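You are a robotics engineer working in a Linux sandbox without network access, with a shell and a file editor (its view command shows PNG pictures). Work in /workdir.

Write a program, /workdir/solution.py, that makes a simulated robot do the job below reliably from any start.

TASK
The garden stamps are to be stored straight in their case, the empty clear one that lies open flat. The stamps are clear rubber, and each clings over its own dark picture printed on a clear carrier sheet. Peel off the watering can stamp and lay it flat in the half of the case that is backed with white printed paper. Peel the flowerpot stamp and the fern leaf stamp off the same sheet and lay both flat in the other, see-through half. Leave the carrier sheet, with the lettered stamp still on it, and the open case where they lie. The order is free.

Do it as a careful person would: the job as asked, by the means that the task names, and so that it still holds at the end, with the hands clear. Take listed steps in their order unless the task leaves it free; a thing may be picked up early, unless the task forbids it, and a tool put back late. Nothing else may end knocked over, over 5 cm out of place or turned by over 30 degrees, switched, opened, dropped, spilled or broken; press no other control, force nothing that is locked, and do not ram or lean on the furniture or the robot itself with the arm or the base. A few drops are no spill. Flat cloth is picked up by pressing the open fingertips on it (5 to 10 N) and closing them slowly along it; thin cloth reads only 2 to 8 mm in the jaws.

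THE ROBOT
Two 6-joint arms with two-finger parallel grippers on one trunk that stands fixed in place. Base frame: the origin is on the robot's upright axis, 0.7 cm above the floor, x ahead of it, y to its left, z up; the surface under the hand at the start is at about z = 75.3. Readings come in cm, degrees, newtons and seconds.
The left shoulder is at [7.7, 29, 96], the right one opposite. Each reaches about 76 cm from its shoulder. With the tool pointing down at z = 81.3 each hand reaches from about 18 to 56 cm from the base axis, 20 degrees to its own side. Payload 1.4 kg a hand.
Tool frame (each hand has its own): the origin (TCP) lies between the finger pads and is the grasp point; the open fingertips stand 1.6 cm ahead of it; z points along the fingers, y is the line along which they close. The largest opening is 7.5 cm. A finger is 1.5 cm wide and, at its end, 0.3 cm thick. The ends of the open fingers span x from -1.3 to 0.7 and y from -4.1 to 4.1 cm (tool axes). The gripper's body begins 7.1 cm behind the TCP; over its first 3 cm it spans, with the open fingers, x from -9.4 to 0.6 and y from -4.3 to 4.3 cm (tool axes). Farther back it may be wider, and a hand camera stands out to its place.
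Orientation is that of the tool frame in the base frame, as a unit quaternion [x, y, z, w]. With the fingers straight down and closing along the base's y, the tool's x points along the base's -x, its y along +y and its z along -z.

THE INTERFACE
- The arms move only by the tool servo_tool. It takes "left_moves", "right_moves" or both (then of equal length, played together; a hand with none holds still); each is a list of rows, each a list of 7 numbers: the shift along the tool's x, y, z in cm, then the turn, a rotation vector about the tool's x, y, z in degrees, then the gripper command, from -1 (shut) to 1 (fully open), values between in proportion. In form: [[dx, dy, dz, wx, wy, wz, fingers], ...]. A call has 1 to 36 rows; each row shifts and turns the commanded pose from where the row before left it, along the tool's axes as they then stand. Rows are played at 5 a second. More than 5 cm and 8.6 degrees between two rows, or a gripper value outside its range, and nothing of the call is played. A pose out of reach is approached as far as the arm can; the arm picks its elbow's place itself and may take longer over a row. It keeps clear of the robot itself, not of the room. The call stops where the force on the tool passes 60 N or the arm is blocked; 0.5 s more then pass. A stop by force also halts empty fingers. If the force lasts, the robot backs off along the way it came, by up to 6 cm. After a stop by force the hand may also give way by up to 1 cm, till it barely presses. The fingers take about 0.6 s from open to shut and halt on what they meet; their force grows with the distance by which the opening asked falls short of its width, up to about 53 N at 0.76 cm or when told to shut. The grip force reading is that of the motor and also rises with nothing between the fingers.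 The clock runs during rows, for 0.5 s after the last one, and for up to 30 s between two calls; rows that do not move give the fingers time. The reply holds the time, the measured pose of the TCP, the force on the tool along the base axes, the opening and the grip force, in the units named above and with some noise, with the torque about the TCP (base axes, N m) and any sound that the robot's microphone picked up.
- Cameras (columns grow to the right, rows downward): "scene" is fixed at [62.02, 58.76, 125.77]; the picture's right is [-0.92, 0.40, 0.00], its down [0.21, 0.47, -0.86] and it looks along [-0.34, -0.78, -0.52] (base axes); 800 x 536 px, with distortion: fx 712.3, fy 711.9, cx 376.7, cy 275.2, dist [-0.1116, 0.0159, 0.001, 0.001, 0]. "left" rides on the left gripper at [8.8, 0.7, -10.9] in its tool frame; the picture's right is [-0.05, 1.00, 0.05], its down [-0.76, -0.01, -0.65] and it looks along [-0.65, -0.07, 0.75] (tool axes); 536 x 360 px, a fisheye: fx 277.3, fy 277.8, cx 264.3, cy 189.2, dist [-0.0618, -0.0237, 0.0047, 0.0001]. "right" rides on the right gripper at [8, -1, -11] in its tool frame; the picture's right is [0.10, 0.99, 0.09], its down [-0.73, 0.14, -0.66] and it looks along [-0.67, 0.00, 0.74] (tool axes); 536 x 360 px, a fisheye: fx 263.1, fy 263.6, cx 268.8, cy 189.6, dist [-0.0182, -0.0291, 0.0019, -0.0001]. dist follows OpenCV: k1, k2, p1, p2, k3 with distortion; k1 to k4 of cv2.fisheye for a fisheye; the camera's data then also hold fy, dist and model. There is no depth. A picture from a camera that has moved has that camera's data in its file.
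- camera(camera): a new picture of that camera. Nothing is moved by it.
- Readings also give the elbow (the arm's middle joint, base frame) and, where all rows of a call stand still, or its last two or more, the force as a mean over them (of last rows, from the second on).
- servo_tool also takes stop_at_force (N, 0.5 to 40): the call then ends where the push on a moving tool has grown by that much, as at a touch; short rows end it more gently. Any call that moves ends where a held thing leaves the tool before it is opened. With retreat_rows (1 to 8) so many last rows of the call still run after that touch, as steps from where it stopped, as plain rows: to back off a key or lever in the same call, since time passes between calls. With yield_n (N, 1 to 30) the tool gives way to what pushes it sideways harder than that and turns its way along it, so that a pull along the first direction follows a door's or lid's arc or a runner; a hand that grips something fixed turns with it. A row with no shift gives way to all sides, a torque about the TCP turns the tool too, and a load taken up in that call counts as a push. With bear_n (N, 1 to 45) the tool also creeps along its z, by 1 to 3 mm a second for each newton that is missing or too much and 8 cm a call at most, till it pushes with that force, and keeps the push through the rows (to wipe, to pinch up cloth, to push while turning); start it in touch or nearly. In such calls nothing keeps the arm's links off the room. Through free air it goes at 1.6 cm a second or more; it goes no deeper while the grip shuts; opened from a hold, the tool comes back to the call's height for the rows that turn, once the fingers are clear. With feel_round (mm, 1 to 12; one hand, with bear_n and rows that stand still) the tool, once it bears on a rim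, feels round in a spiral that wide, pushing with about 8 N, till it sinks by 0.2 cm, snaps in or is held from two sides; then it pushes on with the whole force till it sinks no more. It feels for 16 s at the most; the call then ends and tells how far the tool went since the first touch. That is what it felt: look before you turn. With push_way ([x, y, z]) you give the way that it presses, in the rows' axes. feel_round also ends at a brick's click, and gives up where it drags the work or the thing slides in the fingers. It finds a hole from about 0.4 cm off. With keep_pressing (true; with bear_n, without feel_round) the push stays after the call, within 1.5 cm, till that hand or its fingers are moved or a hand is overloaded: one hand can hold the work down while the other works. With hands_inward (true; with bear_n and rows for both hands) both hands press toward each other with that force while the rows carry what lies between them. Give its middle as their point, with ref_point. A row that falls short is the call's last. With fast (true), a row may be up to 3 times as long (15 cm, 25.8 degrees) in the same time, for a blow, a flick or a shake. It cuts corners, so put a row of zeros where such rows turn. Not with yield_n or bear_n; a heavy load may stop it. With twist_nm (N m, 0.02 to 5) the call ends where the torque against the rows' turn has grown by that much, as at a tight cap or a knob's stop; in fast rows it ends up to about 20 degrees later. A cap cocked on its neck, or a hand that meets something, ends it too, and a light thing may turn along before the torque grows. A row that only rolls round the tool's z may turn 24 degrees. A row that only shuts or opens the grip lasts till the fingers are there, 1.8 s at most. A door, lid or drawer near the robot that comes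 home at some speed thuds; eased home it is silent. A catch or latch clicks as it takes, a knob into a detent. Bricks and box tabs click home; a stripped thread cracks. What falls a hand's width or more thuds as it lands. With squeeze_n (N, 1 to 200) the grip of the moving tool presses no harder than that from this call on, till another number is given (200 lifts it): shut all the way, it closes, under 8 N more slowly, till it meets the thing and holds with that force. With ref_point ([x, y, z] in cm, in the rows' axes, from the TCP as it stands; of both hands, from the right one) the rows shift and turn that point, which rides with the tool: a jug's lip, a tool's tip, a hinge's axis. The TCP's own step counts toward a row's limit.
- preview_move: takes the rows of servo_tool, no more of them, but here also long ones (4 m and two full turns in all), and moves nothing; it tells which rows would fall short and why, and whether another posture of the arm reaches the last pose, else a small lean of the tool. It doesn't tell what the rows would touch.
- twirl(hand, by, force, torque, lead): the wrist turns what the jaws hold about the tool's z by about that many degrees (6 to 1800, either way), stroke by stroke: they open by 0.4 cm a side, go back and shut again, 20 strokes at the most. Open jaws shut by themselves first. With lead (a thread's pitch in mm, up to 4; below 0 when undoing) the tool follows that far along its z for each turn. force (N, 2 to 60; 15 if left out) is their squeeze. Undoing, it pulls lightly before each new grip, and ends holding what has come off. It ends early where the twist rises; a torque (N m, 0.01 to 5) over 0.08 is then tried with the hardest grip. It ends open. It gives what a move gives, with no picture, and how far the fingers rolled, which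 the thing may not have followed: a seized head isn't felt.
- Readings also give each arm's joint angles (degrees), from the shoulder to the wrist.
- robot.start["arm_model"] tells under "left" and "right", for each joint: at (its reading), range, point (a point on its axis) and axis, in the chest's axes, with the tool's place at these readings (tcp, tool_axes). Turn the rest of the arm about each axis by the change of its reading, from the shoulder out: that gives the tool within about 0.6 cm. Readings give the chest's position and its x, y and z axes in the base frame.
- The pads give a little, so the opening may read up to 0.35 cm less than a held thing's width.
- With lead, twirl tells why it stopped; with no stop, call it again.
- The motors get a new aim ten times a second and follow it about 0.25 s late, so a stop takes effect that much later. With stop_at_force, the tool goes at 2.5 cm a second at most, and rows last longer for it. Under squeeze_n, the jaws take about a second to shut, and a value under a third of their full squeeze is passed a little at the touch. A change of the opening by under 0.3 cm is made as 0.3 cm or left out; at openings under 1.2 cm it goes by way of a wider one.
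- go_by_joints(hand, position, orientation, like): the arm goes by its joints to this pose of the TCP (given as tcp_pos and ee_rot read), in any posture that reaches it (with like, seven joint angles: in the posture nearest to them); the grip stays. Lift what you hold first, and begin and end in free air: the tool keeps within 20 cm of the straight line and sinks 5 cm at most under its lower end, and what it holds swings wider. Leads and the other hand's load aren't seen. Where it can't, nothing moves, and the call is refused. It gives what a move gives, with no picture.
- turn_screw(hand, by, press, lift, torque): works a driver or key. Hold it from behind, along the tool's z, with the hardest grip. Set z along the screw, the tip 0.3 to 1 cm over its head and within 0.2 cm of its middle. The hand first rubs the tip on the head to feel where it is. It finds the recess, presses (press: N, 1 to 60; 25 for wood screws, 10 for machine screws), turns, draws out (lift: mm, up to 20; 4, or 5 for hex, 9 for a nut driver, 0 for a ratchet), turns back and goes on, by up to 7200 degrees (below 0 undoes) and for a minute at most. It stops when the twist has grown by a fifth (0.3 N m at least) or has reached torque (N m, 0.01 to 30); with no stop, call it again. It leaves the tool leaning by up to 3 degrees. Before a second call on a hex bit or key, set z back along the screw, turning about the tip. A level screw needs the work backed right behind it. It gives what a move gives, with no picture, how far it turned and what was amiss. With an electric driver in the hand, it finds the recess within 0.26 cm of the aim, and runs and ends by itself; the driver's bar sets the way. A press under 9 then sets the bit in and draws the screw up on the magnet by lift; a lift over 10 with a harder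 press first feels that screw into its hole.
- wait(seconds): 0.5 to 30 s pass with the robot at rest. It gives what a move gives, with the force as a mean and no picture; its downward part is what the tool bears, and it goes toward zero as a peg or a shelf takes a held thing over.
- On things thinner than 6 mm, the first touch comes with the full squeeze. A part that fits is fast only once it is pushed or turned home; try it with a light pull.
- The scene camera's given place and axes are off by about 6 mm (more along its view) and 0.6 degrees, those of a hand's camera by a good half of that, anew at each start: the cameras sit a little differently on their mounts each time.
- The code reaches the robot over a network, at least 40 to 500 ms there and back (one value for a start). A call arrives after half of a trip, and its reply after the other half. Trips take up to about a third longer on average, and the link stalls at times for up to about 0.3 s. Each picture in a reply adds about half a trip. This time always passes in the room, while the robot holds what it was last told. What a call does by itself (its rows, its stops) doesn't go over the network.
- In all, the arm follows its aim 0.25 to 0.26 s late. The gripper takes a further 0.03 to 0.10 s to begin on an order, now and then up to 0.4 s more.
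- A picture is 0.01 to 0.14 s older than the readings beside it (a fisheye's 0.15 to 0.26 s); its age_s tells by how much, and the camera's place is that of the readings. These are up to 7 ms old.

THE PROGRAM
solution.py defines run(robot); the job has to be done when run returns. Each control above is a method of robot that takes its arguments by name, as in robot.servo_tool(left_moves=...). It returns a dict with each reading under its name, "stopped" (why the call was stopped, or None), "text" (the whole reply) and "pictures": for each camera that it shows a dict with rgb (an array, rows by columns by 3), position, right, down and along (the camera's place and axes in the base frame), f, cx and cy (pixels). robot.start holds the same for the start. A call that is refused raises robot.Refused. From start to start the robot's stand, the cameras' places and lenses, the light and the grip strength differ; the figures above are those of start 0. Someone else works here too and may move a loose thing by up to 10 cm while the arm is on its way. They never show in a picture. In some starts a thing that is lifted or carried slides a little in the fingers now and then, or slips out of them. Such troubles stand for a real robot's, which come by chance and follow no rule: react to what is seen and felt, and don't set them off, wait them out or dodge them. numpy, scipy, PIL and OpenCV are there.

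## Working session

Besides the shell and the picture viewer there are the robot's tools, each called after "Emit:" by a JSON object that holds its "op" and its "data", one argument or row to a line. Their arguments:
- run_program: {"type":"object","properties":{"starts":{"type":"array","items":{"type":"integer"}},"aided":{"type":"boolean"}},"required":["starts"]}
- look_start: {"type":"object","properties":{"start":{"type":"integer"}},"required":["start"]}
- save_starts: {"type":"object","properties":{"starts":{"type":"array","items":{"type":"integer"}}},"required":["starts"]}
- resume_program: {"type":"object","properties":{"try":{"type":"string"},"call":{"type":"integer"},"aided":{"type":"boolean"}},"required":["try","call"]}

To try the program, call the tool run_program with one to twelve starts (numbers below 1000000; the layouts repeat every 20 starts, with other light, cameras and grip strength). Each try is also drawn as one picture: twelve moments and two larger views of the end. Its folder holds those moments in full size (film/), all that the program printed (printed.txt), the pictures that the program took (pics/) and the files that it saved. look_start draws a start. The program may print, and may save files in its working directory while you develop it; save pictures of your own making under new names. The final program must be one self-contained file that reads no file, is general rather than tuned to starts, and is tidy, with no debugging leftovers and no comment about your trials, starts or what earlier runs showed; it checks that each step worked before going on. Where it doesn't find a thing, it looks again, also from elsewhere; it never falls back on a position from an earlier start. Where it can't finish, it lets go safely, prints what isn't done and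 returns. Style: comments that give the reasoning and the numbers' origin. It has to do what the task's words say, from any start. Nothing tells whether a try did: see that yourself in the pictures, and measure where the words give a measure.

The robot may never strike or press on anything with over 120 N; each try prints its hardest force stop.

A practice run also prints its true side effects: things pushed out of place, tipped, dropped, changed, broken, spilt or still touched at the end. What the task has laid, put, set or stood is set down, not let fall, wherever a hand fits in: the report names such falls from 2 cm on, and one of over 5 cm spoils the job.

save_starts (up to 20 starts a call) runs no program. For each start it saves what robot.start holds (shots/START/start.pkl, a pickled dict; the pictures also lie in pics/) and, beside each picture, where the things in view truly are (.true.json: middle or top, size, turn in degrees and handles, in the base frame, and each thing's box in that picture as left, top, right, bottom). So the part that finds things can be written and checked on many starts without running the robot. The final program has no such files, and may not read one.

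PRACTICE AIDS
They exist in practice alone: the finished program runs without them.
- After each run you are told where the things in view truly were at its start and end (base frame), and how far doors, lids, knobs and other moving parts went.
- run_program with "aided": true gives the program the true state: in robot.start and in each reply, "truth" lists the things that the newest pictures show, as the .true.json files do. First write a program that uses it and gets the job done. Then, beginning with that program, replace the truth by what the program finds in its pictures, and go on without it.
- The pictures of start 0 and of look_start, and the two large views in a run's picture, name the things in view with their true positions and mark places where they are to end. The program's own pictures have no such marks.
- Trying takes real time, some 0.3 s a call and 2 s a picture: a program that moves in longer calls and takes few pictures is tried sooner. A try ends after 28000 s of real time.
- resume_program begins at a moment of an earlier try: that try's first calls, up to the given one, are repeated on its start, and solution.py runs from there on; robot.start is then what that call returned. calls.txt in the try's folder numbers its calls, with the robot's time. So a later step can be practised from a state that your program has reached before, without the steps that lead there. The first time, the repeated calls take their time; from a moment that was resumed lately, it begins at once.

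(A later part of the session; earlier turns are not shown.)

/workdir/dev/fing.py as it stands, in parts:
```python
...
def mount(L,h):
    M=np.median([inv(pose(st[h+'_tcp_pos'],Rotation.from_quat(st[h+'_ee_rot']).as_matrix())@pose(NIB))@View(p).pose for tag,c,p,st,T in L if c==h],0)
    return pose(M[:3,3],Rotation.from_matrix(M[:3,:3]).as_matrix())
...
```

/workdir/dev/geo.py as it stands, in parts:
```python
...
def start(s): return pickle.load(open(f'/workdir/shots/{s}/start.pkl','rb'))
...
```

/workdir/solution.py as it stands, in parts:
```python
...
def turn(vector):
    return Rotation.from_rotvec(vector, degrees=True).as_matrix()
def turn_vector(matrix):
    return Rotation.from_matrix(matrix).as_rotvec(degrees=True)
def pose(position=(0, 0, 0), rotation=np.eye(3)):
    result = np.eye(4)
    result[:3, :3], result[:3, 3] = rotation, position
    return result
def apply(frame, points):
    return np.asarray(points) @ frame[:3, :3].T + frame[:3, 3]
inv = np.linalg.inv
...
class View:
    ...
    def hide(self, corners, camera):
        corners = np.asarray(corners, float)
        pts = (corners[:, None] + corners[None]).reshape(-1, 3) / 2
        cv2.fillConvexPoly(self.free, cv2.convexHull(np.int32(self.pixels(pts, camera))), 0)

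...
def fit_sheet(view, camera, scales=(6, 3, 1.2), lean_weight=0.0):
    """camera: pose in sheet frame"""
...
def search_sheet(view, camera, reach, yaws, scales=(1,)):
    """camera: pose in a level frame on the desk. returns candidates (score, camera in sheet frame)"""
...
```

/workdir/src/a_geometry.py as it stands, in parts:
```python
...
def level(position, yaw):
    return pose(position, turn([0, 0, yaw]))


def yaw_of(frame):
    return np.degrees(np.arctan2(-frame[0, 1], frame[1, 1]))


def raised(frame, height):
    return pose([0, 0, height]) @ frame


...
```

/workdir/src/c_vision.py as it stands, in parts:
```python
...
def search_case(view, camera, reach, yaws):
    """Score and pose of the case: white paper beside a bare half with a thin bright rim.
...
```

```bash
cd /workdir
cat > src/d_hand.py <<'E'
# ------------------------------------------------------------------------------ the hands

# The nib is the fingertips' corner on the camera's side (tool frame). It is their lowest point
# when they lean away from the robot, so all poses of a hand are poses of its nib.
NIB = np.array([0.6, 0.0, 1.6])
WIDE_OPEN = 7.5


def stance(position, yaw, lean):
    """The nib's pose with the fingers closing across the heading `yaw` and leaning along it."""
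    return pose(position, turn([0, 0, yaw]) @ turn([0, 180 - lean, 0]))


def gripper_blocks(width, margin=0.25):
    """Convex blocks, in the nib's frame, that cover the fingers and the gripper's body."""
    sections = [(margin, 1.2, 0.25), (-2.4, 2.6, 0.6), (-6.5, 6.5, 2.4), (-8.7, 10, 2.4)]  # z, breadth, thickness
    for side in (1, -1):
        for pair in zip(sections, sections[1:]):
            yield [(x, side * (width / 2 + y), z) for z, breadth, thickness in pair
                   for x in (margin, -breadth - margin) for y in (-margin, thickness + margin)]
    yield [(x, y, z) for x in (0.3, -10.5) for y in (-5, 5) for z in (-8, -12)]


def fit_fingers(view, mount, width):
    """Shifts the camera's mount till drawn fingertips cover the seen ones. Returns misfit and mount."""
    def silhouette(shift, side, pixels):
        sections = ((0, (0, -1.08), (0.035, 0.3)), (-2.4, (0.06, -3.3), (0.035, 0.69)))
        wedge = [(x, side * (width / 2 + y), z) for z, xs, ys in sections for x in xs for y in ys]
        corners = view.pixels(wedge, pose(shift) @ mount)
        hull = corners[cv2.convexHull(np.float32(corners), returnPoints=False)[:, 0]]
        sides = np.roll(hull, -1, axis=0) - hull
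        normals = sides[:, ::-1] * [1, -1] / norm(sides, axis=1)[:, None]
        outside = (pixels @ normals.T - (hull * normals).sum(axis=1)).max(axis=-1)
        return cv2.GaussianBlur(np.clip(0.5 - outside, 0, 1), (0, 0), 0.9)

    def misfit(shift):
        errors = []
        for side, pixels in patches:
            grey, inside = view.grey[pixels[..., 1], pixels[..., 0]].ravel(), silhouette(shift, side, pixels).ravel()
            ramp = (pixels - pixels.mean(axis=(0, 1))).reshape(-1, 2)  # the background may shade off
            terms = np.c_[inside, 1 - inside, (1 - inside)[:, None] * ramp]
            levels = np.linalg.lstsq(terms, grey, rcond=None)[0]
            errors.append((terms @ levels - grey) / max(levels[1] - levels[0], 1))
        return np.concatenate(errors)

    tips = np.array([[0, width / 2, 0], [0, -width / 2, 0]])
    seen, patches = view.pixels(tips, mount), []
    for side, tip in zip((1, -1), seen):  # each dark tip is sought within 25 pixels, some 1.3 cm
        u, v = np.int32(tip.round())
        pixels = np.dstack(np.meshgrid(np.arange(u - 16, u + 17), np.arange(v - 8, v + 22)))
        scores = cv2.matchTemplate(view.grey[v - 33:v + 47, u - 41:u + 42],
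                                   -np.float32(silhouette(np.zeros(3), side, pixels)), cv2.TM_CCOEFF_NORMED)
        offset = np.array(cv2.minMaxLoc(scores)[3]) - 25
        tip += offset
        patches.append((side, pixels + offset))
    rough = least_squares(lambda shift: (view.pixels(tips, pose(shift) @ mount) - seen).ravel(), np.zeros(3)).x
    fit = least_squares(misfit, rough, loss='soft_l1', f_scale=0.1, max_nfev=20)
    return float(fit.fun.std()), pose(fit.x) @ mount


class Arm:
    """One arm's kinematics and springiness."""
    JOINTS = [0, 1, 3, 4, 5, 6]  # the third of the seven readings is a fixed joint
    STIFFNESS = np.array([8000, 8000, 8000, 1000, 1000, 1000])  # N cm per radian: torque over lag

    def __init__(self, start, side):
        model = start['arm_model'][side]
        chest = pose(start['chest position'], np.array(start['chest axes']).T)
        self.zero = np.array(model['at'])[self.JOINTS]
        self.points = apply(chest, model['point'])[self.JOINTS]
        self.axes = np.array(model['axis'])[self.JOINTS] @ chest[:3, :3].T
        self.nib = chest @ pose(model['tcp'], np.array(model['tool_axes']).T) @ pose(NIB)
        self.low, self.high = (np.array(model['range'])[self.JOINTS] + [3, -3]).T
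        self.low[2] = 22  # the elbow is straight at 14 degrees

    def forward(self, angles):
        """The nib's pose and its Jacobian."""
        frame, points, axes = np.eye(4), [], []
        for point, axis, rotation in zip(self.points, self.axes, turn(self.axes * (angles - self.zero)[:, None])):
            points.append(apply(frame, point))
            axes.append(frame[:3, :3] @ axis)
            frame = frame @ pose(point - rotation @ point, rotation)
        nib = frame @ self.nib
        return nib, np.vstack([np.cross(axes, nib[:3, 3] - points).T, np.transpose(axes)])

    def solve(self, target, angles=(30, 50, 70, 40, 90, 0)):
        """The allowed angles that come nearest to `target`."""
        angles, weight = np.float64(angles), np.array([1, 1, 1, 20, 20, 20])  # 20 cm: the hand's length
        for _ in range(30):
            nib, jacobian = self.forward(angles)
            error = np.r_[target[:3, 3] - nib[:3, 3], np.radians(turn_vector(target[:3, :3] @ nib[:3, :3].T))]
            room = np.radians(np.clip([self.low - angles, self.high - angles], -20, 20))
            step = np.degrees(lsq_linear(jacobian * weight[:, None], error * weight, tuple(room), 'bvls').x)
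            angles = angles + step
            if abs(step).max() < 0.05:
                break
        return angles

    def reaches(self, target):
        """Whether `target` leaves every joint some room for corrections."""
        angles = self.solve(target)
        return min((angles - self.low).min(), (self.high - angles).min()) > 4

    def straining(self, held, force, moment=(0, 0, 0)):
        """The aim that makes the nib, held at `held`, exert just this force and moment.

        Simply aiming lower would also push sideways, and drag the light mat along.
        """
        angles = self.solve(held)
        torques = self.forward(angles)[1].T @ np.r_[force, moment]
        return self.forward(angles + np.degrees(torques / self.STIFFNESS))[0]


class Hand:
    """One gripper. `aim` is its commanded pose, `read` the motors' reading, `nib` where it truly is."""

    def __init__(self, robot, side, hands):
        self.robot, self.side, self.hands = robot, side, hands
        self.arm = Arm(robot.start, side)
        self.note(robot.start)
        self.aim, self.opening = self.read, WIDE_OPEN
        self.mount = self.given_mount = inv(self.read) @ View(robot.start['pictures'][side]).pose
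        self.shift, self.twist = np.zeros(3), np.eye(3)  # the reading's error

    def note(self, reply):
        rotation = Rotation.from_quat(reply[f'{self.side}_ee_rot']).as_matrix()
        self.read = pose(reply[f'{self.side}_tcp_pos'], rotation) @ pose(NIB)
        self.width = reply[f'{self.side}_gripper_width']
        # A stop, or a pose that the robot can't take, changes what it holds as commanded.
        if 'commanded pose is now' in reply['text'] or f'{self.side} hand out of reach' in reply['text']:
            self.aim = self.read

    @property
    def nib(self):
        return pose(self.read[:3, 3] + self.shift, self.read[:3, :3] @ self.twist)

    def seen_at(self, nib):
        self.shift, self.twist = nib[:3, 3] - self.read[:3, 3], self.read[:3, :3].T @ nib[:3, :3]

    def as_read(self, target):
        return pose(target[:3, 3] - self.shift, target[:3, :3] @ self.twist.T)

    def send(self, aim, pace=2.5, swing=6, rest=0, **options):
        """Moves the aim straight to `aim`, by `pace` cm and `swing` degrees a row, within the arm's reach."""
        way, spin = aim[:3, 3] - self.aim[:3, 3], turn_vector(self.aim[:3, :3].T @ aim[:3, :3])
        count = int(np.clip(np.ceil(max(norm(way) / pace, norm(spin) / swing)), 1, 36 - rest))
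        fingers = float(np.clip(2 * self.opening / WIDE_OPEN - 1, -1, 1))
        rows, last, angles = [], self.aim, self.arm.solve(self.aim)
        for share in np.arange(1, count + 1) / count:
            angles = self.arm.solve(pose(self.aim[:3, 3] + share * way, self.aim[:3, :3] @ turn(share * spin)), angles)
            here = self.arm.forward(angles)[0]
            step = pose(NIB) @ inv(last) @ here @ pose(-NIB)
            rows.append([*step[:3, 3].tolist(), *turn_vector(step[:3, :3]).tolist(), fingers])
            last = here
        reply = self.robot.servo_tool(**{f'{self.side}_moves': rows + rest * [[0] * 6 + [fingers]]}, **options)
        self.aim = last
        for hand in self.hands:
            hand.note(reply)
        return reply

    def go(self, target, **how):
        return self.send(self.as_read(target), **how)

    def nudge(self, way, spin=(0, 0, 0), **how):
        return self.send(pose(self.aim[:3, 3] + way, turn(spin) @ self.aim[:3, :3]), **how)

    def set_fingers(self, opening, rest=1, **options):
        self.opening = opening
        self.send(self.aim, rest=rest, **options)

    def look(self):
        view = View(self.robot.camera(camera=self.side)['pictures'][self.side])
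        self.read = view.pose @ inv(self.given_mount)
        for block in gripper_blocks(self.width):
            view.hide(block, self.mount)
        return view

    def least_lean(self, position, yaw, least=10):
        """The least lean at which the hand can work at `position`, or None.

        Leaning lengthens the reach; past 48 degrees the hand's camera would meet the desk.
        """
        for lean in range(least, 49, 2):
            if all(self.arm.reaches(self.as_read(raised(stance(position, yaw, lean), z))) for z in (-1.5, 3.5)):
                return lean
        return None

    def touch_down(self, target):
        """Sinks onto the surface at `target`, steering out the joints' lag. Returns the miss.

        The force reading is mostly friction, so the touch is known by the nib no longer following.
        """
        stalled = 0
        for _ in range(30):
            error, height = target[:3, 3] - self.nib[:3, 3], self.read[2, 3]
            spin = turn_vector(target[:3, :3] @ self.nib[:3, :3].T)
            gain = 0.6 if error[2] < -0.35 else 0  # steering in touch would drag the work
            drop = 0.6 if error[2] < -1.5 else 0.4
            self.nudge([*(gain * error[:2]), -drop], 0.7 * gain * spin, pace=0.12, swing=0.5)
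            stalled = stalled + drop if height - self.read[2, 3] < 0.3 * drop and error[2] > -0.6 else 0
            # Joint friction alone can hold the nib back for up to 1 cm of aim.
            if stalled > (0.3 if error[2] > -0.15 else 1.1):
                break
        return self.nib[:3, 3] - target[:3, 3]


E
cat > dev/hook.py <<'E'

# ---- dev logging
import pickle, traceback
np.set_printoptions(precision=2, suppress=True, linewidth=220)
_f, _g, LOG, TRUTH, NCALL = open('say.txt', 'w'), open('brief.txt', 'w'), [], {}, [0]
NM = {'sheet': 'watering can stamp sheet', 'pot': 'flowerpot stamp', 'fern': 'fern stamp', 'can': 'watering can stamp', 'case': 'garden stamp case'}
def say(*a): print(*a, file=_f, flush=True)
def brief(*a): print(NCALL[0], *a, file=_g, flush=True); say('##', *a)
def fmt(v, p=1): return ','.join(f'{x:.{p}f}' for x in v)
def angles_of(R):
    a = Rotation.from_matrix(R @ np.diag([-1., 1, -1])).as_euler('ZXY', degrees=True); return np.array([a[0], -a[2], a[1]])
FIRST = {}
def state(name):
    if NM[name] not in TRUTH: return ''
    t, sh = TRUTH[NM[name]], TRUTH[NM['sheet']]; s0 = FIRST[NM['sheet']]; z0 = s0['centre'][2]
    c = turn([0, 0, -sh['yaw']]) @ (np.array(t['centre']) - sh['centre'])
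    return f"{name}({fmt(c[:2])}) y{t['yaw']-sh['yaw']:.0f} t{t['tilt']} z{t['foot_top_z'][0]-z0:.1f}-{t['foot_top_z'][1]-z0:.1f} sh{fmt(np.array(sh['centre'])-s0['centre'])}"
class Spy:
    subject = 'fern'
    def __init__(self, robot):
        self.robot, self.start, self.Refused = robot, robot.start, robot.Refused; self.take(robot.start); FIRST.update(TRUTH); NCALL[0] = 0
    def take(self, r):
        NCALL[0] += 1
        for t in r.get('truth') or []: TRUTH[t['name']] = t
        return r
    def camera(self, **k): return self.take(self.robot.camera(**k))
    def servo_tool(self, **k): return self.take(self.robot.servo_tool(**k))
    def wait(self, **k): return self.take(self.robot.wait(**k))
_send, _look = Hand.send, Hand.look
def send(self, *a, **k):
    r = _send(self, *a, **k); s = self.side
    who = [f.name for f in traceback.extract_stack()[:-1] if f.name not in ('go', 'nudge', 'set_fingers')][-1]
    extra = [l[:110] for l in r['text'].split('\n') if not l.startswith(('t:', 'left_', 'right_', 'chest')) and 'allow a turn' not in l]
    self.line = f"{fmt(self.nib[:3,3],2)} a{fmt(angles_of(self.nib[:3,:3]))} e{fmt(self.read[:3,3]-self.aim[:3,3])} F{fmt(r[s+'_force'],0)} w{self.width},{r[s+'_grip_force']:.0f} {state(Spy.subject)}"
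    say(NCALL[0], s[0], who, self.line, *extra)
    if any('held thing' not in e for e in extra): brief('!!', *extra)
    return r
def look(self):
    v = _look(self); who = [f.name for f in traceback.extract_stack()[:-1]][-3:]
    LOG.append(dict(n=NCALL[0], side=self.side, who=who, subject=Spy.subject, nib=self.nib, mount=self.mount, width=self.width, truth=dict(TRUTH), sheet=getattr(Spy.job, 'sheet', None), case=getattr(Spy.job, 'case', None)))
    return v
Hand.send, Hand.look = send, look
def dump(): pickle.dump(LOG, open('log.pkl', 'wb'))
E
cat > dev/x1.py <<'E'
class Job:
    def __init__(self, robot):
        self.robot, self.hands = robot, []
        self.hands += [Hand(robot, s, self.hands) for s in ('left', 'right')]
        v = View(robot.start['pictures']['scene']); D = pose([45, 0, 76])
        c = search_sheet(v, inv(D) @ v.pose, 30, range(0, 360, 8))
        S = v.pose @ inv(fit_sheet(v, inv(D @ c[0][1]) @ v.pose, True)[1]); self.sheet = level(S[:3, 3], yaw_of(S))
        D = pose([45, 0, S[2, 3] + .1]); C = D @ search_case(v, inv(D) @ v.pose, 30, range(0, 360, 6))[1]
        self.case = C @ search_case(v, inv(C) @ v.pose, 3, range(-4, 5))[1]
    def sight(self, H, v=None):
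        v = v or H.look(); cam = inv(self.sheet) @ H.nib @ H.mount
        c = max(((*search_sheet(v, raised(cam, dz), 5, (-6, 0, 6))[0], dz) for dz in (-1.5, 0, 1.5)), key=lambda c: c[0])
        m, cam = fit_sheet(v, inv(c[1]) @ raised(cam, c[2])); nib = self.sheet @ cam @ inv(H.mount)
        say('SEE', round(c[0], 2), round(m, 2), nib[:3, 3] - H.nib[:3, 3], turn_vector(nib[:3, :3] @ H.nib[:3, :3].T)); LOG[-1].update(cam=cam, match=m)
        if m > .7: H.seen_at(nib)
        else: brief('poor sight', m)
    def park(self, H):
        H.go(stance([30, 28 if H.side == 'left' else -28, self.sheet[2, 3] + 14], 0, 15))
    def calibrate(self, H):
        x = min(3, 48 - self.sheet[0, 3]); H.go(self.sheet @ stance([x, 0, (11 - x) * .85], 0, 15), rest=2)
        v = H.look(); e, m = fit_fingers(v, H.mount, H.width); brief('cal', round(e, 3), (m - H.mount)[:3, 3]); H.mount = m; self.sight(H, v)
    def attempt(self, H, name, x, y, w, least, sq, press, pries, lab=''):
        Spy.subject = name; p, yaw = apply(self.sheet, [x, y, 0]), yaw_of(self.sheet)
        lean = H.least_lean(p, yaw, least) or 48; T = stance(p, yaw, lean); H.opening = w + 1.2
        H.go(raised(T, 3.5), rest=2, squeeze_n=200); self.sight(H)
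        for k in range(4):
            miss = H.touch_down(T)
            if abs(miss[0]) < (.15 if name == 'fern' else .25) and abs(miss[1]) < .3 or k == 3: break
            H.nudge([*-miss[:2], 4], pace=.3)
        H.send(H.arm.straining(H.read, (0, 0, -press)), pace=.3); base = H.read; miss2 = H.nib[:3, 3] - p
        o = w + .5
        while o > w - .6:
            o -= .32; H.set_fingers(o)
            if H.width - o > .12: break
        w0 = w; w = H.width; ok = False; tr = ''
        if w - o > .12:
            H.set_fingers(w - .8, rest=2, squeeze_n=sq)
            for f, m in pries:
                if H.width < w - .5: break
                H.send(H.arm.straining(pose(base[:3, 3], H.read[:3, :3]), (0, 0, f), turn([0, 0, yaw]) @ m), pace=.4, swing=1.5)
                a = angles_of(H.nib[:3, :3]); t = TRUTH[NM[name]]['foot_top_z']; tr += f' {a[2] if m[0] else a[1]-lean:.0f}/{t[1]-t[0]:.1f}'
            t = TRUTH[NM[name]]['foot_top_z']; ok = t[1] - t[0] > .85
        brief('OK ' if ok else 'NO ', name, lab, f'L{lean} sq{sq} p{press} land{k} {fmt(miss,2)} > {miss2[0]:.2f} w{w}>{H.width}', tr, state(name).split()[-1])
        if not ok:
            H.send(raised(base, .3), pace=.6); H.set_fingers(w0 + 1.2); H.go(raised(T, 3.5)); return False
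        H.go(raised(T, 4.5), pace=.6, rest=2); self.sight(H)
        spot = apply(self.case, {'can': (0, 7.45, 0), 'pot': (-3, -7.45, 0), 'fern': (3.5, -7.45, 0)}[name])
        D = stance(spot, yaw, min(lean, 26))
        H.go(raised(D, 4), pace=1.5, rest=2); H.look(); self.robot.camera(camera='scene'); s1 = state(name)
        miss = H.touch_down(D); z = H.read[2, 3]; H.send(raised(H.read, .6), pace=.4)
        for _ in range(6):
            if H.read[2, 3] > z + .15: break
            H.nudge([0, 0, .3])
        H.set_fingers(w0 + 1.2, rest=2); H.go(raised(D, 4), pace=.8, rest=2); H.look()
        H.go(stance(spot + [0, 0, 6], yaw, 4), rest=2); H.look()
        brief('  carried', s1[:-14], 'laid', fmt(miss), state(name)[:-14], 'case', fmt(np.array(TRUTH[NM['case']]['centre']) - FIRST[NM['case']]['centre']))
        return True
E
cat src/*.py dev/hook.py dev/x1.py > solution.py; cat >> solution.py <<'E'
def run(robot):
    robot = Spy(robot); J = Spy.job = Job(robot); L, R = J.hands
    roll = lambda f, ms: [(f, (m, 0, 0)) for m in ms]
    J.park(L); J.calibrate(R)
    for lab, sq, pr in [('roll+', 25, roll(-3, [25, 35, 45, 55, 70, 85])), ('roll-', 25, roll(-3, [-25, -35, -45, -55, -70, -85])), ('alt', 25, roll(-1, [40, -40, 50, -50, 60, -60]))]:
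        if J.attempt(R, 'fern', 2.05, -4.4, 5.45, 20, sq, 6, pr, lab): break
    for H, name, x, y, w in [(R, 'pot', -2.4, -5.8, 3.0), (L, 'can', -.5, 5, 3.3)]:
        if H is L: J.park(R); J.calibrate(L)
        for lab, dx, pr in [('roll+', 0, roll(-3, [25, 40, 55, 70, 85])), ('alt', 0, roll(-2, [50, -50, 65, -65, 80, -80])), ('outer roll', 1, roll(-3, [25, 40, 55, 70, 85])), ('outer pitch', 1, [(-6, (0, m, 0)) for m in (-100, 100, -100, 100, -100)])]:
            if J.attempt(H, name, {'pot': -2.9, 'can': -1.8}[name] if dx else x, y, w, 20, 25, 6, pr, lab): break
    J.park(L); robot.camera(camera='scene'); dump()
E
```

```text
(no output)
```

Emit:
{"op": "run_program", "data": {
  "starts": [8,7,9,2],
  "aided": true
}}

```text
start 8: the program ran to its end; ended at 468 s after 261 calls; force stops 0; side effects: none; picture: runs/017_start8/film.png
truly, at the start (base frame, cm): watering can stamp middle [44.1, 6.1, 75.8], turned 1.0 degrees; garden stamp case cover tray top [26.4, 7.8, 75.8], turned -89.0 degrees; flowerpot stamp middle [42.4, -4.7, 75.8], turned 1.0 degrees; garden stamp case base tray top [26.6, -7.1, 75.8], turned -89.0 degrees; fern stamp middle [46.6, -3.3, 75.8], turned 1.0 degrees; garden stamp case lid middle [26.4, 8.4, 75.7], turned to 90.0 degrees (shut 0.0, open 90.0); garden stamp case sleeve middle [26.4, 7.9, 75.5], turned to -0.0 degrees (shut 0.0, open 5.0); garden stamp case middle [26.6, -7.3, 75.8], turned -89.0 degrees; garden stamp case spine middle [26.5, 0.4, 75.6], turned to 90.0 degrees (shut 0.0, open 90.0); thank-you stamp middle [44.5, 1.7, 75.8], turned 1.0 degrees; watering can stamp sheet middle [44.5, 1.1, 75.7], turned 1.0 degrees; tea stamp case spine middle [62.6, -24.7, 76.8], turned to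 -0.0 degrees (shut 0.0, open 90.0); tea stamp case sleeve middle [62.7, -31.4, 77.5], turned to -0.0 degrees (shut 0.0, open 5.0); tea stamp case lid middle [62.7, -31.8, 77.3], turned to -0.0 degrees (shut 0.0, open 90.0); cardstock sheet middle [49.1, 26.2, 75.5], its own corners [[40.3, 32.9, 75.5], [39.8, 20.2, 75.5], [57.9, 19.5, 75.5], [58.4, 32.1, 75.5]], 100% lying open; tea stamp case middle [62.7, -31.5, 76.4], turned -89.0 degrees
truly, at the end (base frame, cm): watering can stamp middle [43.8, 5.8, 75.9], turned 1.0 degrees; garden stamp case cover tray top [26.4, 7.8, 75.8], turned -89.0 degrees; flowerpot stamp middle [41.7, -5.0, 75.9], turned 1.0 degrees; garden stamp case base tray top [26.6, -7.1, 75.8], turned -89.0 degrees; fern stamp middle [44.8, -3.1, 75.9], turned 20.0 degrees; garden stamp case middle [26.6, -7.3, 75.8], turned -89.0 degrees; garden stamp case lid middle [26.4, 8.4, 75.7], turned to 90.0 degrees (shut 0.0, open 90.0); cardstock sheet middle [49.1, 26.2, 75.5], its own corners [[40.3, 32.9, 75.5], [39.8, 20.2, 75.5], [57.9, 19.5, 75.5], [58.4, 32.1, 75.5]], 100% lying open; garden stamp case sleeve middle [26.4, 7.9, 75.5], turned to -0.0 degrees (shut 0.0, open 5.0); cardstock sheet middle [49.4, 41.7, 75.5], its own corners [[40.1, 47.6, 75.5], [40.7, 34.9, 75.5], [58.8, 35.8, 75.5], [58.2, 48.4, 75.5]], 100% lying open; garden stamp case spine middle [26.5, 0.4, 75.6], turned to 90.0 degrees (shut 0.0, open 90.0); thank-you stamp middle [43.8, 1.4, 75.9], turned 1.0 degrees; watering can stamp sheet middle [43.8, 0.8, 75.7], turned 1.0 degrees; grid paper pad middle [55.1, -45.8, 75.9], turned -89.0 degrees; tea stamp case spine middle [62.6, -24.7, 76.8], turned to -0.0 degrees (shut 0.0, open 90.0); tea stamp case sleeve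 middle [62.7, -31.4, 77.5], turned to -0.0 degrees (shut 0.0, open 5.0)
truly, parts that move: garden stamp case lid turns from 0 (shut) to 90 (open) degrees: 90 at the start, 90 to 90 on the way, 90 at the end; garden stamp case sleeve turns from 0 (shut) to 5 (open) degrees: -0 at the start, -0 to -0 on the way, -0 at the end; garden stamp case spine turns from 0 (shut) to 90 (open) degrees: 90 at the start, 90 to 90 on the way, 90 at the end; tea stamp case spine turns from 0 (shut) to 90 (open) degrees: -0 at the start, -0 to -0 on the way, -0 at the end; tea stamp case sleeve turns from 0 (shut) to 5 (open) degrees: -0 at the start, -0 to -0 on the way, -0 at the end; tea stamp case lid turns from 0 (shut) to 90 (open) degrees: -0 at the start, -0 to -0 on the way, -0 at the end

start 7: the program ran to its end; ended at 414 s after 281 calls; force stops 0; side effects: none; picture: runs/017_start7/film.png
truly, at the start (base frame, cm): watering can stamp middle [50.1, -3.1, 77.3], turned 0.0 degrees; garden stamp case cover tray top [32.4, -1.3, 77.2], turned -90.0 degrees; flowerpot stamp middle [48.3, -13.9, 77.3], turned 0.0 degrees; garden stamp case base tray top [32.5, -16.2, 77.2], turned -90.0 degrees; fern stamp middle [52.5, -12.5, 77.3], turned 0.0 degrees; garden stamp case lid middle [32.4, -0.7, 77.2], turned to 90.0 degrees (shut 0.0, open 90.0); garden stamp case sleeve middle [32.4, -1.2, 77.0], turned to -0.0 degrees (shut 0.0, open 5.0); garden stamp case spine middle [32.5, -8.7, 77.1], turned to 90.0 degrees (shut 0.0, open 90.0); garden stamp case middle [32.5, -16.3, 77.3], turned -90.0 degrees; thank-you stamp middle [50.5, -7.5, 77.3], turned 0.0 degrees; watering can stamp sheet middle [50.5, -8.1, 77.2], turned 0.0 degrees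; cardstock sheet middle [55.3, 16.9, 77.0], its own corners [[46.6, 23.7, 77.0], [46.0, 11.0, 77.0], [64.1, 10.2, 77.0], [64.7, 22.8, 77.0]], 100% lying open; cardstock sheet middle [55.7, 32.4, 77.0], its own corners [[46.4, 38.4, 77.0], [46.9, 25.7, 77.0], [65.0, 26.5, 77.0], [64.5, 39.1, 77.0]], 100% lying open
truly, at the end (base frame, cm): watering can stamp middle [34.7, -0.5, 77.5], turned -1.0 degrees; garden stamp case cover tray top [32.4, -1.3, 77.2], turned -90.0 degrees; flowerpot stamp middle [29.1, -16.3, 77.4], turned 1.0 degrees; garden stamp case base tray top [32.5, -16.2, 77.2], turned -90.0 degrees; fern stamp middle [35.8, -16.1, 77.4], turned 0.0 degrees; garden stamp case middle [32.5, -16.3, 77.3], turned -90.0 degrees; garden stamp case spine middle [32.4, -8.7, 77.1], turned to 90.0 degrees (shut 0.0, open 90.0); cardstock sheet middle [55.7, 32.4, 77.0], its own corners [[46.4, 38.4, 77.0], [46.9, 25.7, 77.0], [65.0, 26.5, 77.0], [64.5, 39.1, 77.0]], 100% lying open; garden stamp case sleeve middle [32.4, -1.2, 77.0], turned to -0.0 degrees (shut 0.0, open 5.0); cardstock sheet middle [55.3, 16.9, 77.0], its own corners [[46.6, 23.7, 77.0], [46.0, 11.0, 77.0], [64.1, 10.2, 77.0], [64.7, 22.8, 77.0]], 100% lying open; garden stamp case lid middle [32.4, -0.7, 77.2], turned to 90.0 degrees (shut 0.0, open 90.0); watering can stamp sheet middle [50.3, -7.6, 77.2], turned -1.0 degrees; thank-you stamp middle [50.3, -7.0, 77.3], turned -1.0 degrees; tea stamp case spine middle [68.4, -34.0, 78.3], turned to -0.0 degrees (shut 0.0, open 90.0); tea stamp case sleeve middle [68.4, -40.7, 79.0], turned to -0.0 degrees (shut 0.0, open 5.0); tea stamp case lid middle [68.4, -41.2, 78.8], turned to -0.0 degrees (shut 0.0, open 90.0)
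truly, parts that move: garden stamp case lid turns from 0 (shut) to 90 (open) degrees: 90 at the start, 90 to 90 on the way, 90 at the end; garden stamp case sleeve turns from 0 (shut) to 5 (open) degrees: -0 at the start, -0 to -0 on the way, -0 at the end; garden stamp case spine turns from 0 (shut) to 90 (open) degrees: 90 at the start, 90 to 90 on the way, 90 at the end; tea stamp case spine turns from 0 (shut) to 90 (open) degrees: -0 at the start, -0 to -0 on the way, -0 at the end; tea stamp case sleeve turns from 0 (shut) to 5 (open) degrees: -0 at the start, -0 to -0 on the way, -0 at the end; tea stamp case lid turns from 0 (shut) to 90 (open) degrees: -0 at the start, -0 to -0 on the way, -0 at the end; butterfly stamp case spine turns from 0 (shut) to 90 (open) degrees: 0 at the start, 0 to 0 on the way, 0 at the end

start 9: the program ran to its end; ended at 603 s after 366 calls; force stops 0; side effects: none; picture: runs/017_start9/film.png
truly, at the start (base frame, cm): watering can stamp middle [58.7, 12.7, 75.6], turned 4.0 degrees; garden stamp case cover tray top [40.9, 13.4, 75.5], turned -86.0 degrees; flowerpot stamp middle [57.6, 1.8, 75.6], turned 4.0 degrees; garden stamp case base tray top [42.0, -1.5, 75.5], turned -86.0 degrees; fern stamp middle [61.7, 3.5, 75.6], turned 4.0 degrees; garden stamp case middle [42.0, -1.6, 75.6], turned -86.0 degrees; garden stamp case lid middle [40.9, 14.0, 75.5], turned to 90.0 degrees (shut 0.0, open 90.0); garden stamp case sleeve middle [40.9, 13.5, 75.3], turned to -0.0 degrees (shut 0.0, open 5.0); garden stamp case spine middle [41.4, 6.0, 75.3], turned to 90.0 degrees (shut 0.0, open 90.0); watering can stamp sheet middle [59.4, 7.8, 75.4], turned 4.0 degrees; thank-you stamp middle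 [59.3, 8.4, 75.6], turned 4.0 degrees
truly, at the end (base frame, cm): watering can stamp middle [43.0, 16.4, 75.9], turned 1.0 degrees; garden stamp case cover tray top [41.9, 13.7, 75.5], turned -88.0 degrees; flowerpot stamp middle [56.8, 4.2, 75.6], turned 21.0 degrees; garden stamp case base tray top [42.4, -1.2, 75.5], turned -88.0 degrees; fern stamp middle [45.5, -2.6, 75.7], turned 3.0 degrees; garden stamp case lid middle [41.9, 14.3, 75.5], turned to 90.0 degrees (shut 0.0, open 90.0); garden stamp case sleeve middle [41.9, 13.8, 75.3], turned to -0.0 degrees (shut 0.0, open 5.0); garden stamp case spine middle [42.2, 6.3, 75.3], turned to 90.0 degrees (shut 0.0, open 90.0); garden stamp case middle [42.4, -1.3, 75.6], turned -88.0 degrees; cardstock sheet middle [62.5, 33.1, 75.2], its own corners [[53.4, 39.2, 75.2], [53.6, 26.5, 75.2], [71.7, 26.9, 75.2], [71.5, 39.6, 75.2]], 100% lying open; thank-you stamp middle [58.7, 11.1, 75.6], turned 0.0 degrees; watering can stamp sheet middle [58.7, 10.5, 75.4], turned 0.0 degrees; cardstock sheet middle [61.9, 48.6, 75.2], its own corners [[52.3, 53.9, 75.2], [53.6, 41.3, 75.2], [71.6, 43.2, 75.2], [70.3, 55.8, 75.2]], 100% lying open
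truly, parts that move: garden stamp case lid turns from 0 (shut) to 90 (open) degrees: 90 at the start, 90 to 90 on the way, 90 at the end; garden stamp case sleeve turns from 0 (shut) to 5 (open) degrees: -0 at the start, -0 to -0 on the way, -0 at the end; garden stamp case spine turns from 0 (shut) to 90 (open) degrees: 90 at the start, 90 to 90 on the way, 90 at the end; tea stamp case spine turns from 0 (shut) to 90 (open) degrees: -0 at the start, -0 to -0 on the way, -0 at the end; tea stamp case sleeve turns from 0 (shut) to 5 (open) degrees: -0 at the start, -0 to -0 on the way, -0 at the end; tea stamp case lid turns from 0 (shut) to 90 (open) degrees: -0 at the start, -0 to -0 on the way, -0 at the end

start 2: the program ran to its end; ended at 343 s after 207 calls; force stops 0; side effects: none; picture: runs/017_start2/film.png
truly, at the start (base frame, cm): watering can stamp middle [62.1, 8.3, 76.1], turned 5.0 degrees; garden stamp case cover tray top [44.3, 8.8, 76.1], turned -85.0 degrees; flowerpot stamp middle [61.0, -2.6, 76.1], turned 5.0 degrees; garden stamp case base tray top [45.5, -6.1, 76.1], turned -85.0 degrees; fern stamp middle [65.2, -0.9, 76.1], turned 5.0 degrees; garden stamp case lid middle [44.2, 9.4, 76.0], turned to 90.0 degrees (shut 0.0, open 90.0); garden stamp case sleeve middle [44.3, 8.9, 75.8], turned to -0.0 degrees (shut 0.0, open 5.0); garden stamp case middle [45.5, -6.2, 76.1], turned -85.0 degrees; garden stamp case spine middle [44.9, 1.4, 75.9], turned to 90.0 degrees (shut 0.0, open 90.0); thank-you stamp middle [62.7, 3.9, 76.1], turned 5.0 degrees; watering can stamp sheet middle [62.8, 3.3, 76.0], turned 5.0 degrees; cardstock sheet middle [65.8, 28.7, 75.8], its own corners [[56.6, 34.8, 75.8],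 [56.9, 22.1, 75.8], [75.0, 22.5, 75.8], [74.6, 35.2, 75.8]], 100% lying open
truly, at the end (base frame, cm): watering can stamp middle [62.3, 10.9, 76.4], turned 0.0 degrees; garden stamp case cover tray top [44.1, 8.9, 76.1], turned -86.0 degrees; flowerpot stamp middle [42.6, -6.7, 76.3], turned 5.0 degrees; garden stamp case base tray top [45.1, -6.0, 76.1], turned -86.0 degrees; fern stamp middle [64.5, 2.1, 76.2], turned 4.0 degrees; garden stamp case lid middle [44.1, 9.5, 76.0], turned to 90.0 degrees (shut 0.0, open 90.0); garden stamp case sleeve middle [44.1, 9.0, 75.8], turned to -0.0 degrees (shut 0.0, open 5.0); garden stamp case middle [45.1, -6.1, 76.1], turned -86.0 degrees; garden stamp case spine middle [44.6, 1.5, 75.9], turned to 90.0 degrees (shut 0.0, open 90.0); cardstock sheet middle [65.8, 28.7, 75.8], its own corners [[56.6, 34.8, 75.8], [56.9, 22.1, 75.8], [75.0, 22.5, 75.8], [74.6, 35.2, 75.8]], 100% lying open; cardstock sheet middle [65.0, 44.1, 75.8], its own corners [[55.3, 49.4, 75.8], [56.8, 36.8, 75.8], [74.8, 38.9, 75.8], [73.3, 51.5, 75.8]], 100% lying open; thank-you stamp middle [62.3, 6.3, 76.2], turned 1.0 degrees; watering can stamp sheet middle [62.4, 5.7, 76.0], turned 1.0 degrees
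truly, parts that move: garden stamp case lid turns from 0 (shut) to 90 (open) degrees: 90 at the start, 90 to 90 on the way, 90 at the end; garden stamp case sleeve turns from 0 (shut) to 5 (open) degrees: -0 at the start, -0 to -0 on the way, -0 at the end; garden stamp case spine turns from 0 (shut) to 90 (open) degrees: 90 at the start, 90 to 90 on the way, 90 at the end; tea stamp case spine turns from 0 (shut) to 90 (open) degrees: -0 at the start, -0 to -0 on the way, -0 at the end
```

```bash
cd /workdir && cat runs/017_start{8,7,9,2}/brief.txt
```

```text
3 cal 0.068 [ 0.15  0.27 -0.01]
22 NO  fern roll+ L20 sq25 p6 land0 0.13,0.16,0.02 > 0.02 w5.49>4.54  1/0.3 1/0.3 1/0.3 2/0.3 2/0.3 sh-0.1,0.1,0.0
42 NO  fern roll- L20 sq25 p6 land0 0.07,0.01,-0.13 > -0.05 w4.7>4.7  sh-0.1,0.1,0.0
61 NO  fern alt L20 sq25 p6 land0 0.02,-0.04,-0.08 > -0.05 w4.66>4.66  sh-0.1,0.1,0.0
84 NO  pot roll+ L20 sq25 p6 land0 0.07,0.08,-0.13 > -0.02 w3.02>3.0  1/0.3 1/0.3 1/0.3 2/0.3 3/0.4 sh-0.1,0.2,0.0
117 NO  pot alt L20 sq25 p6 land1 0.03,-0.09,-0.16 > -0.13 w3.02>3.0  1/0.3 1/0.3 1/0.3 1/0.3 1/0.3 0/0.3 sh-0.3,0.0,0.0
140 NO  pot outer roll L20 sq25 p6 land0 -0.00,-0.03,-0.15 > -0.04 w3.02>3.02  1/0.3 1/0.3 1/0.3 2/0.4 3/0.4 sh-0.4,0.1,0.0
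163 NO  pot outer pitch L20 sq25 p6 land0 0.01,-0.02,-0.13 > -0.02 w3.02>3.01  0/0.3 -1/0.3 0/0.3 -1/0.3 0/0.3 sh-0.7,-0.2,0.0
169 cal 0.063 [-0.51  0.22  0.54]
189 NO  can roll+ L20 sq25 p6 land0 0.11,-0.02,0.01 > 0.05 w3.4>3.4  0/0.3 0/0.3 0/0.3 1/0.3 1/0.3 sh-0.7,-0.1,0.0
212 NO  can alt L20 sq25 p6 land0 -0.08,0.10,0.00 > -0.09 w3.39>3.37  0/0.3 -1/0.3 1/0.3 -1/0.3 1/0.3 -1/0.3 sh-0.7,-0.3,0.0
234 NO  can outer roll L20 sq25 p6 land0 -0.12,0.12,0.05 > -0.15 w3.35>3.3  0/0.3 0/0.3 1/0.3 1/0.3 2/0.4 sh-0.7,-0.2,0.0
256 NO  can outer pitch L20 sq25 p6 land0 0.05,-0.06,-0.02 > 0.01 w3.35>3.28  0/0.3 -1/0.3 -0/0.3 -2/0.4 -2/0.4 sh-0.7,-0.3,0.0
3 cal 0.059 [ 0.08 -0.15 -0.66]
24 OK  fern roll+ L20 sq25 p6 land0 -0.15,-0.11,0.09 > -0.24 w5.51>4.67  1/0.3 1/0.3 1/0.3 1/0.3 2/1.2 3/1.6 sh0.0,0.0,0.0
45   carried fern(-14.5,-8.0) y0 t0 z4.1-5.7 laid -0.0,-0.0,-0.2 fern(-14.7,-8.0) y0 t0 z0.0-0.3 case 0.0,0.0,0.0
65 NO  pot roll+ L20 sq25 p6 land0 -0.01,-0.07,-0.05 > -0.13 w3.02>3.02  1/0.3 1/0.3 2/0.3 2/0.3 4/0.4 sh0.0,0.1,0.0
89 NO  pot alt L20 sq25 p6 land0 -0.02,0.01,-0.12 > -0.05 w3.02>2.99  1/0.3 0/0.3 1/0.3 0/0.3 2/0.3 0/0.3 sh-0.2,-0.1,0.0
113 NO  pot outer roll L20 sq25 p6 land0 0.04,0.04,-0.12 > -0.01 w3.02>3.02  0/0.3 1/0.3 1/0.3 2/0.3 4/0.4 sh-0.1,0.1,0.0
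144 OK  pot outer pitch L20 sq25 p6 land1 0.19,0.07,-0.11 > 0.12 w3.02>2.12  1/0.3 -0/0.3 -0/0.3 -0/1.2 sh-0.3,0.2,0.0
165   carried pot(-20.8,-8.2) y0 t6 z4.2-5.5  laid 0.0,-0.0,-0.2 pot(-21.1,-8.4) y1 t0 z0.0-0.3  case 0.0,0.0,0.0
168 cal 0.061 [ 0.18  0.06 -0.24]
187 NO  can roll+ L20 sq25 p6 land0 0.10,-0.06,0.05 > -0.07 w3.39>3.39  0/0.3 0/0.3 0/0.3 1/0.3 3/0.3 sh-0.4,0.5,0.0
209 NO  can alt L20 sq25 p6 land0 0.12,-0.10,0.04 > -0.14 w3.39>3.36  1/0.3 -0/0.3 1/0.3 -0/0.3 2/0.3 -0/0.3 sh-0.6,0.4,0.0
233 NO  can outer roll L20 sq25 p6 land0 0.02,-0.08,-0.01 > -0.02 w3.36>3.31  0/0.3 0/0.3 1/0.3 2/0.3 4/0.3 sh-0.7,0.7,0.0
256 OK  can outer pitch L20 sq25 p6 land0 0.06,-0.09,0.00 > -0.00 w3.36>2.38  0/0.3 -1/0.3 -1/0.3 -3/0.3 -1/2.3 sh-0.2,0.5,0.0
279   carried can(-15.6,6.6) y-2 t32 z1.6-5.7  laid 0.1,-0.1,-0.1 can(-15.7,6.8) y0 t1 z0.0-0.5  case 0.0,0.0,0.0
3 cal 0.158 [-0.15  0.42  0.29]
48 NO  fern roll+ L46 sq25 p6 land3 0.32,0.18,0.10 > 0.23 w4.59>4.59  sh-0.1,-0.1,0.0
98 NO  fern roll- L44 sq25 p6 land3 -0.03,0.03,0.12 > -0.18 w5.51>4.74  -0/0.4 -1/0.4 -1/0.3 -3/0.3 sh-0.4,-1.3,0.0
141 OK  fern alt L42 sq25 p6 land2 0.14,0.09,0.10 > -0.03 w5.51>4.55  1/0.4 0/0.3 1/0.4 0/0.3 1/0.4 1/1.6 sh-0.3,-1.1,0.0
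162   carried fern(-14.2,-8.4) y0 t19 z3.4-5.4 s laid -0.0,0.1,-0.2 fern(-14.8,-8.1) y0 t0 z0.1-0.4 s case 0.0,0.0,0.0
181 NO  pot roll+ L30 sq25 p6 land0 0.10,0.03,0.04 > -0.12 w3.0>3.0  0/0.2 1/0.3 1/0.3 2/0.4 3/0.5 sh-0.2,-0.7,0.0
203 NO  pot alt L30 sq25 p6 land0 0.03,0.00,0.03 > -0.18 w3.0>3.0  0/0.3 -1/0.3 1/0.4 -1/0.4 2/0.4 0/0.3 sh-0.4,-0.9,0.0
221 OK  pot outer roll L28 sq25 p6 land0 -0.15,-0.07,0.03 > -0.49 w3.03>2.11  0/0.4 1/0.4 2/1.2 sh-0.3,-0.1,0.0
243   carried pot(-1.9,-6.3) y20 t0 z0.0-0.3 s laid 0.1,0.1,-0.1 pot(-1.9,-6.3) y20 t0 z0.0-0.3 s case 0.1,0.0,0.0
246 cal 0.04 [-0.02 -0.35 -0.22]
267 NO  can roll+ L20 sq25 p6 land0 0.08,0.01,0.03 > -0.04 w3.4>2.59  -0/0.3 0/0.3 1/0.3 2/0.3 5/0.4 sh-0.7,1.4,0.0
289 NO  can alt L20 sq25 p6 land0 0.20,0.03,0.01 > -0.05 w3.4>3.37  0/0.3 -0/0.3 0/0.2 -1/0.3 1/0.2 -1/0.4 sh-0.5,0.9,0.0
311 NO  can outer roll L20 sq25 p6 land0 0.08,-0.09,0.02 > -0.05 w3.37>2.55  -0/0.4 0/0.4 1/0.4 3/0.4 6/0.4 sh-1.1,2.2,0.0
342 OK  can outer pitch L20 sq25 p6 land1 -0.07,-0.02,-0.05 > -0.15 w3.33>2.44  1/0.4 -1/0.4 1/2.2 sh-0.7,2.7,0.0
364   carried can(-16.8,6.1) y-1 t52 z0.6-5.8  laid 0.3,-0.2,-0.2 can(-15.7,5.9) y1 t5 z0.1-0.9  case 0.4,0.3,0.0
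3 cal 0.243 [0.59 0.59 0.29]
25 NO  fern roll+ L48 sq25 p6 land0 0.11,0.02,0.00 > -0.06 w5.51>4.72  1/0.3 1/0.3 1/0.3 2/0.3 4/0.3 sh-0.1,0.1,0.0
44 NO  fern roll- L44 sq25 p6 land0 0.04,0.07,0.23 > -0.14 w4.7>4.7  sh0.1,-0.1,0.0
49 poor sight 0.6849959159343998
72 NO  fern alt L44 sq25 p6 land1 0.04,0.04,0.05 > -0.10 w4.75>4.75  sh0.2,-0.3,0.0
91 OK  pot roll+ L32 sq25 p6 land0 0.03,-0.12,-0.17 > -0.14 w3.02>1.32  1/0.3 2/0.4 4/1.5 sh0.2,-0.2,0.0
114   carried pot(-20.9,-8.1) y0 t16 z3.8-5.3  laid 0.2,0.1,-0.3 pot(-21.2,-8.0) y0 t3 z0.1-0.6  case -0.4,0.1,0.0
117 cal 0.204 [0.02 0.58 0.07]
138 NO  can roll+ L32 sq25 p6 land0 0.19,-0.02,-0.02 > 0.07 w3.4>2.59  0/0.3 0/0.3 1/0.3 2/0.4 5/0.3 sh-0.1,0.8,0.0
159 NO  can alt L30 sq25 p6 land0 -0.12,0.05,0.07 > -0.54 w3.35>3.32  1/0.3 0/0.3 2/0.3 0/0.3 3/0.4 1/0.3 sh0.0,1.0,0.0
181 NO  can outer roll L26 sq25 p6 land0 -0.05,0.06,-0.05 > -0.18 w3.32>2.51  1/0.3 1/0.3 2/0.4 4/0.3 6/0.3 sh-0.3,2.1,0.0
202 NO  can outer pitch L26 sq25 p6 land0 0.21,0.06,-0.04 > -0.21 w3.29>3.29  1/0.3 0/0.3 1/0.3 0/0.3 2/0.3 sh-0.1,2.3,0.0
```

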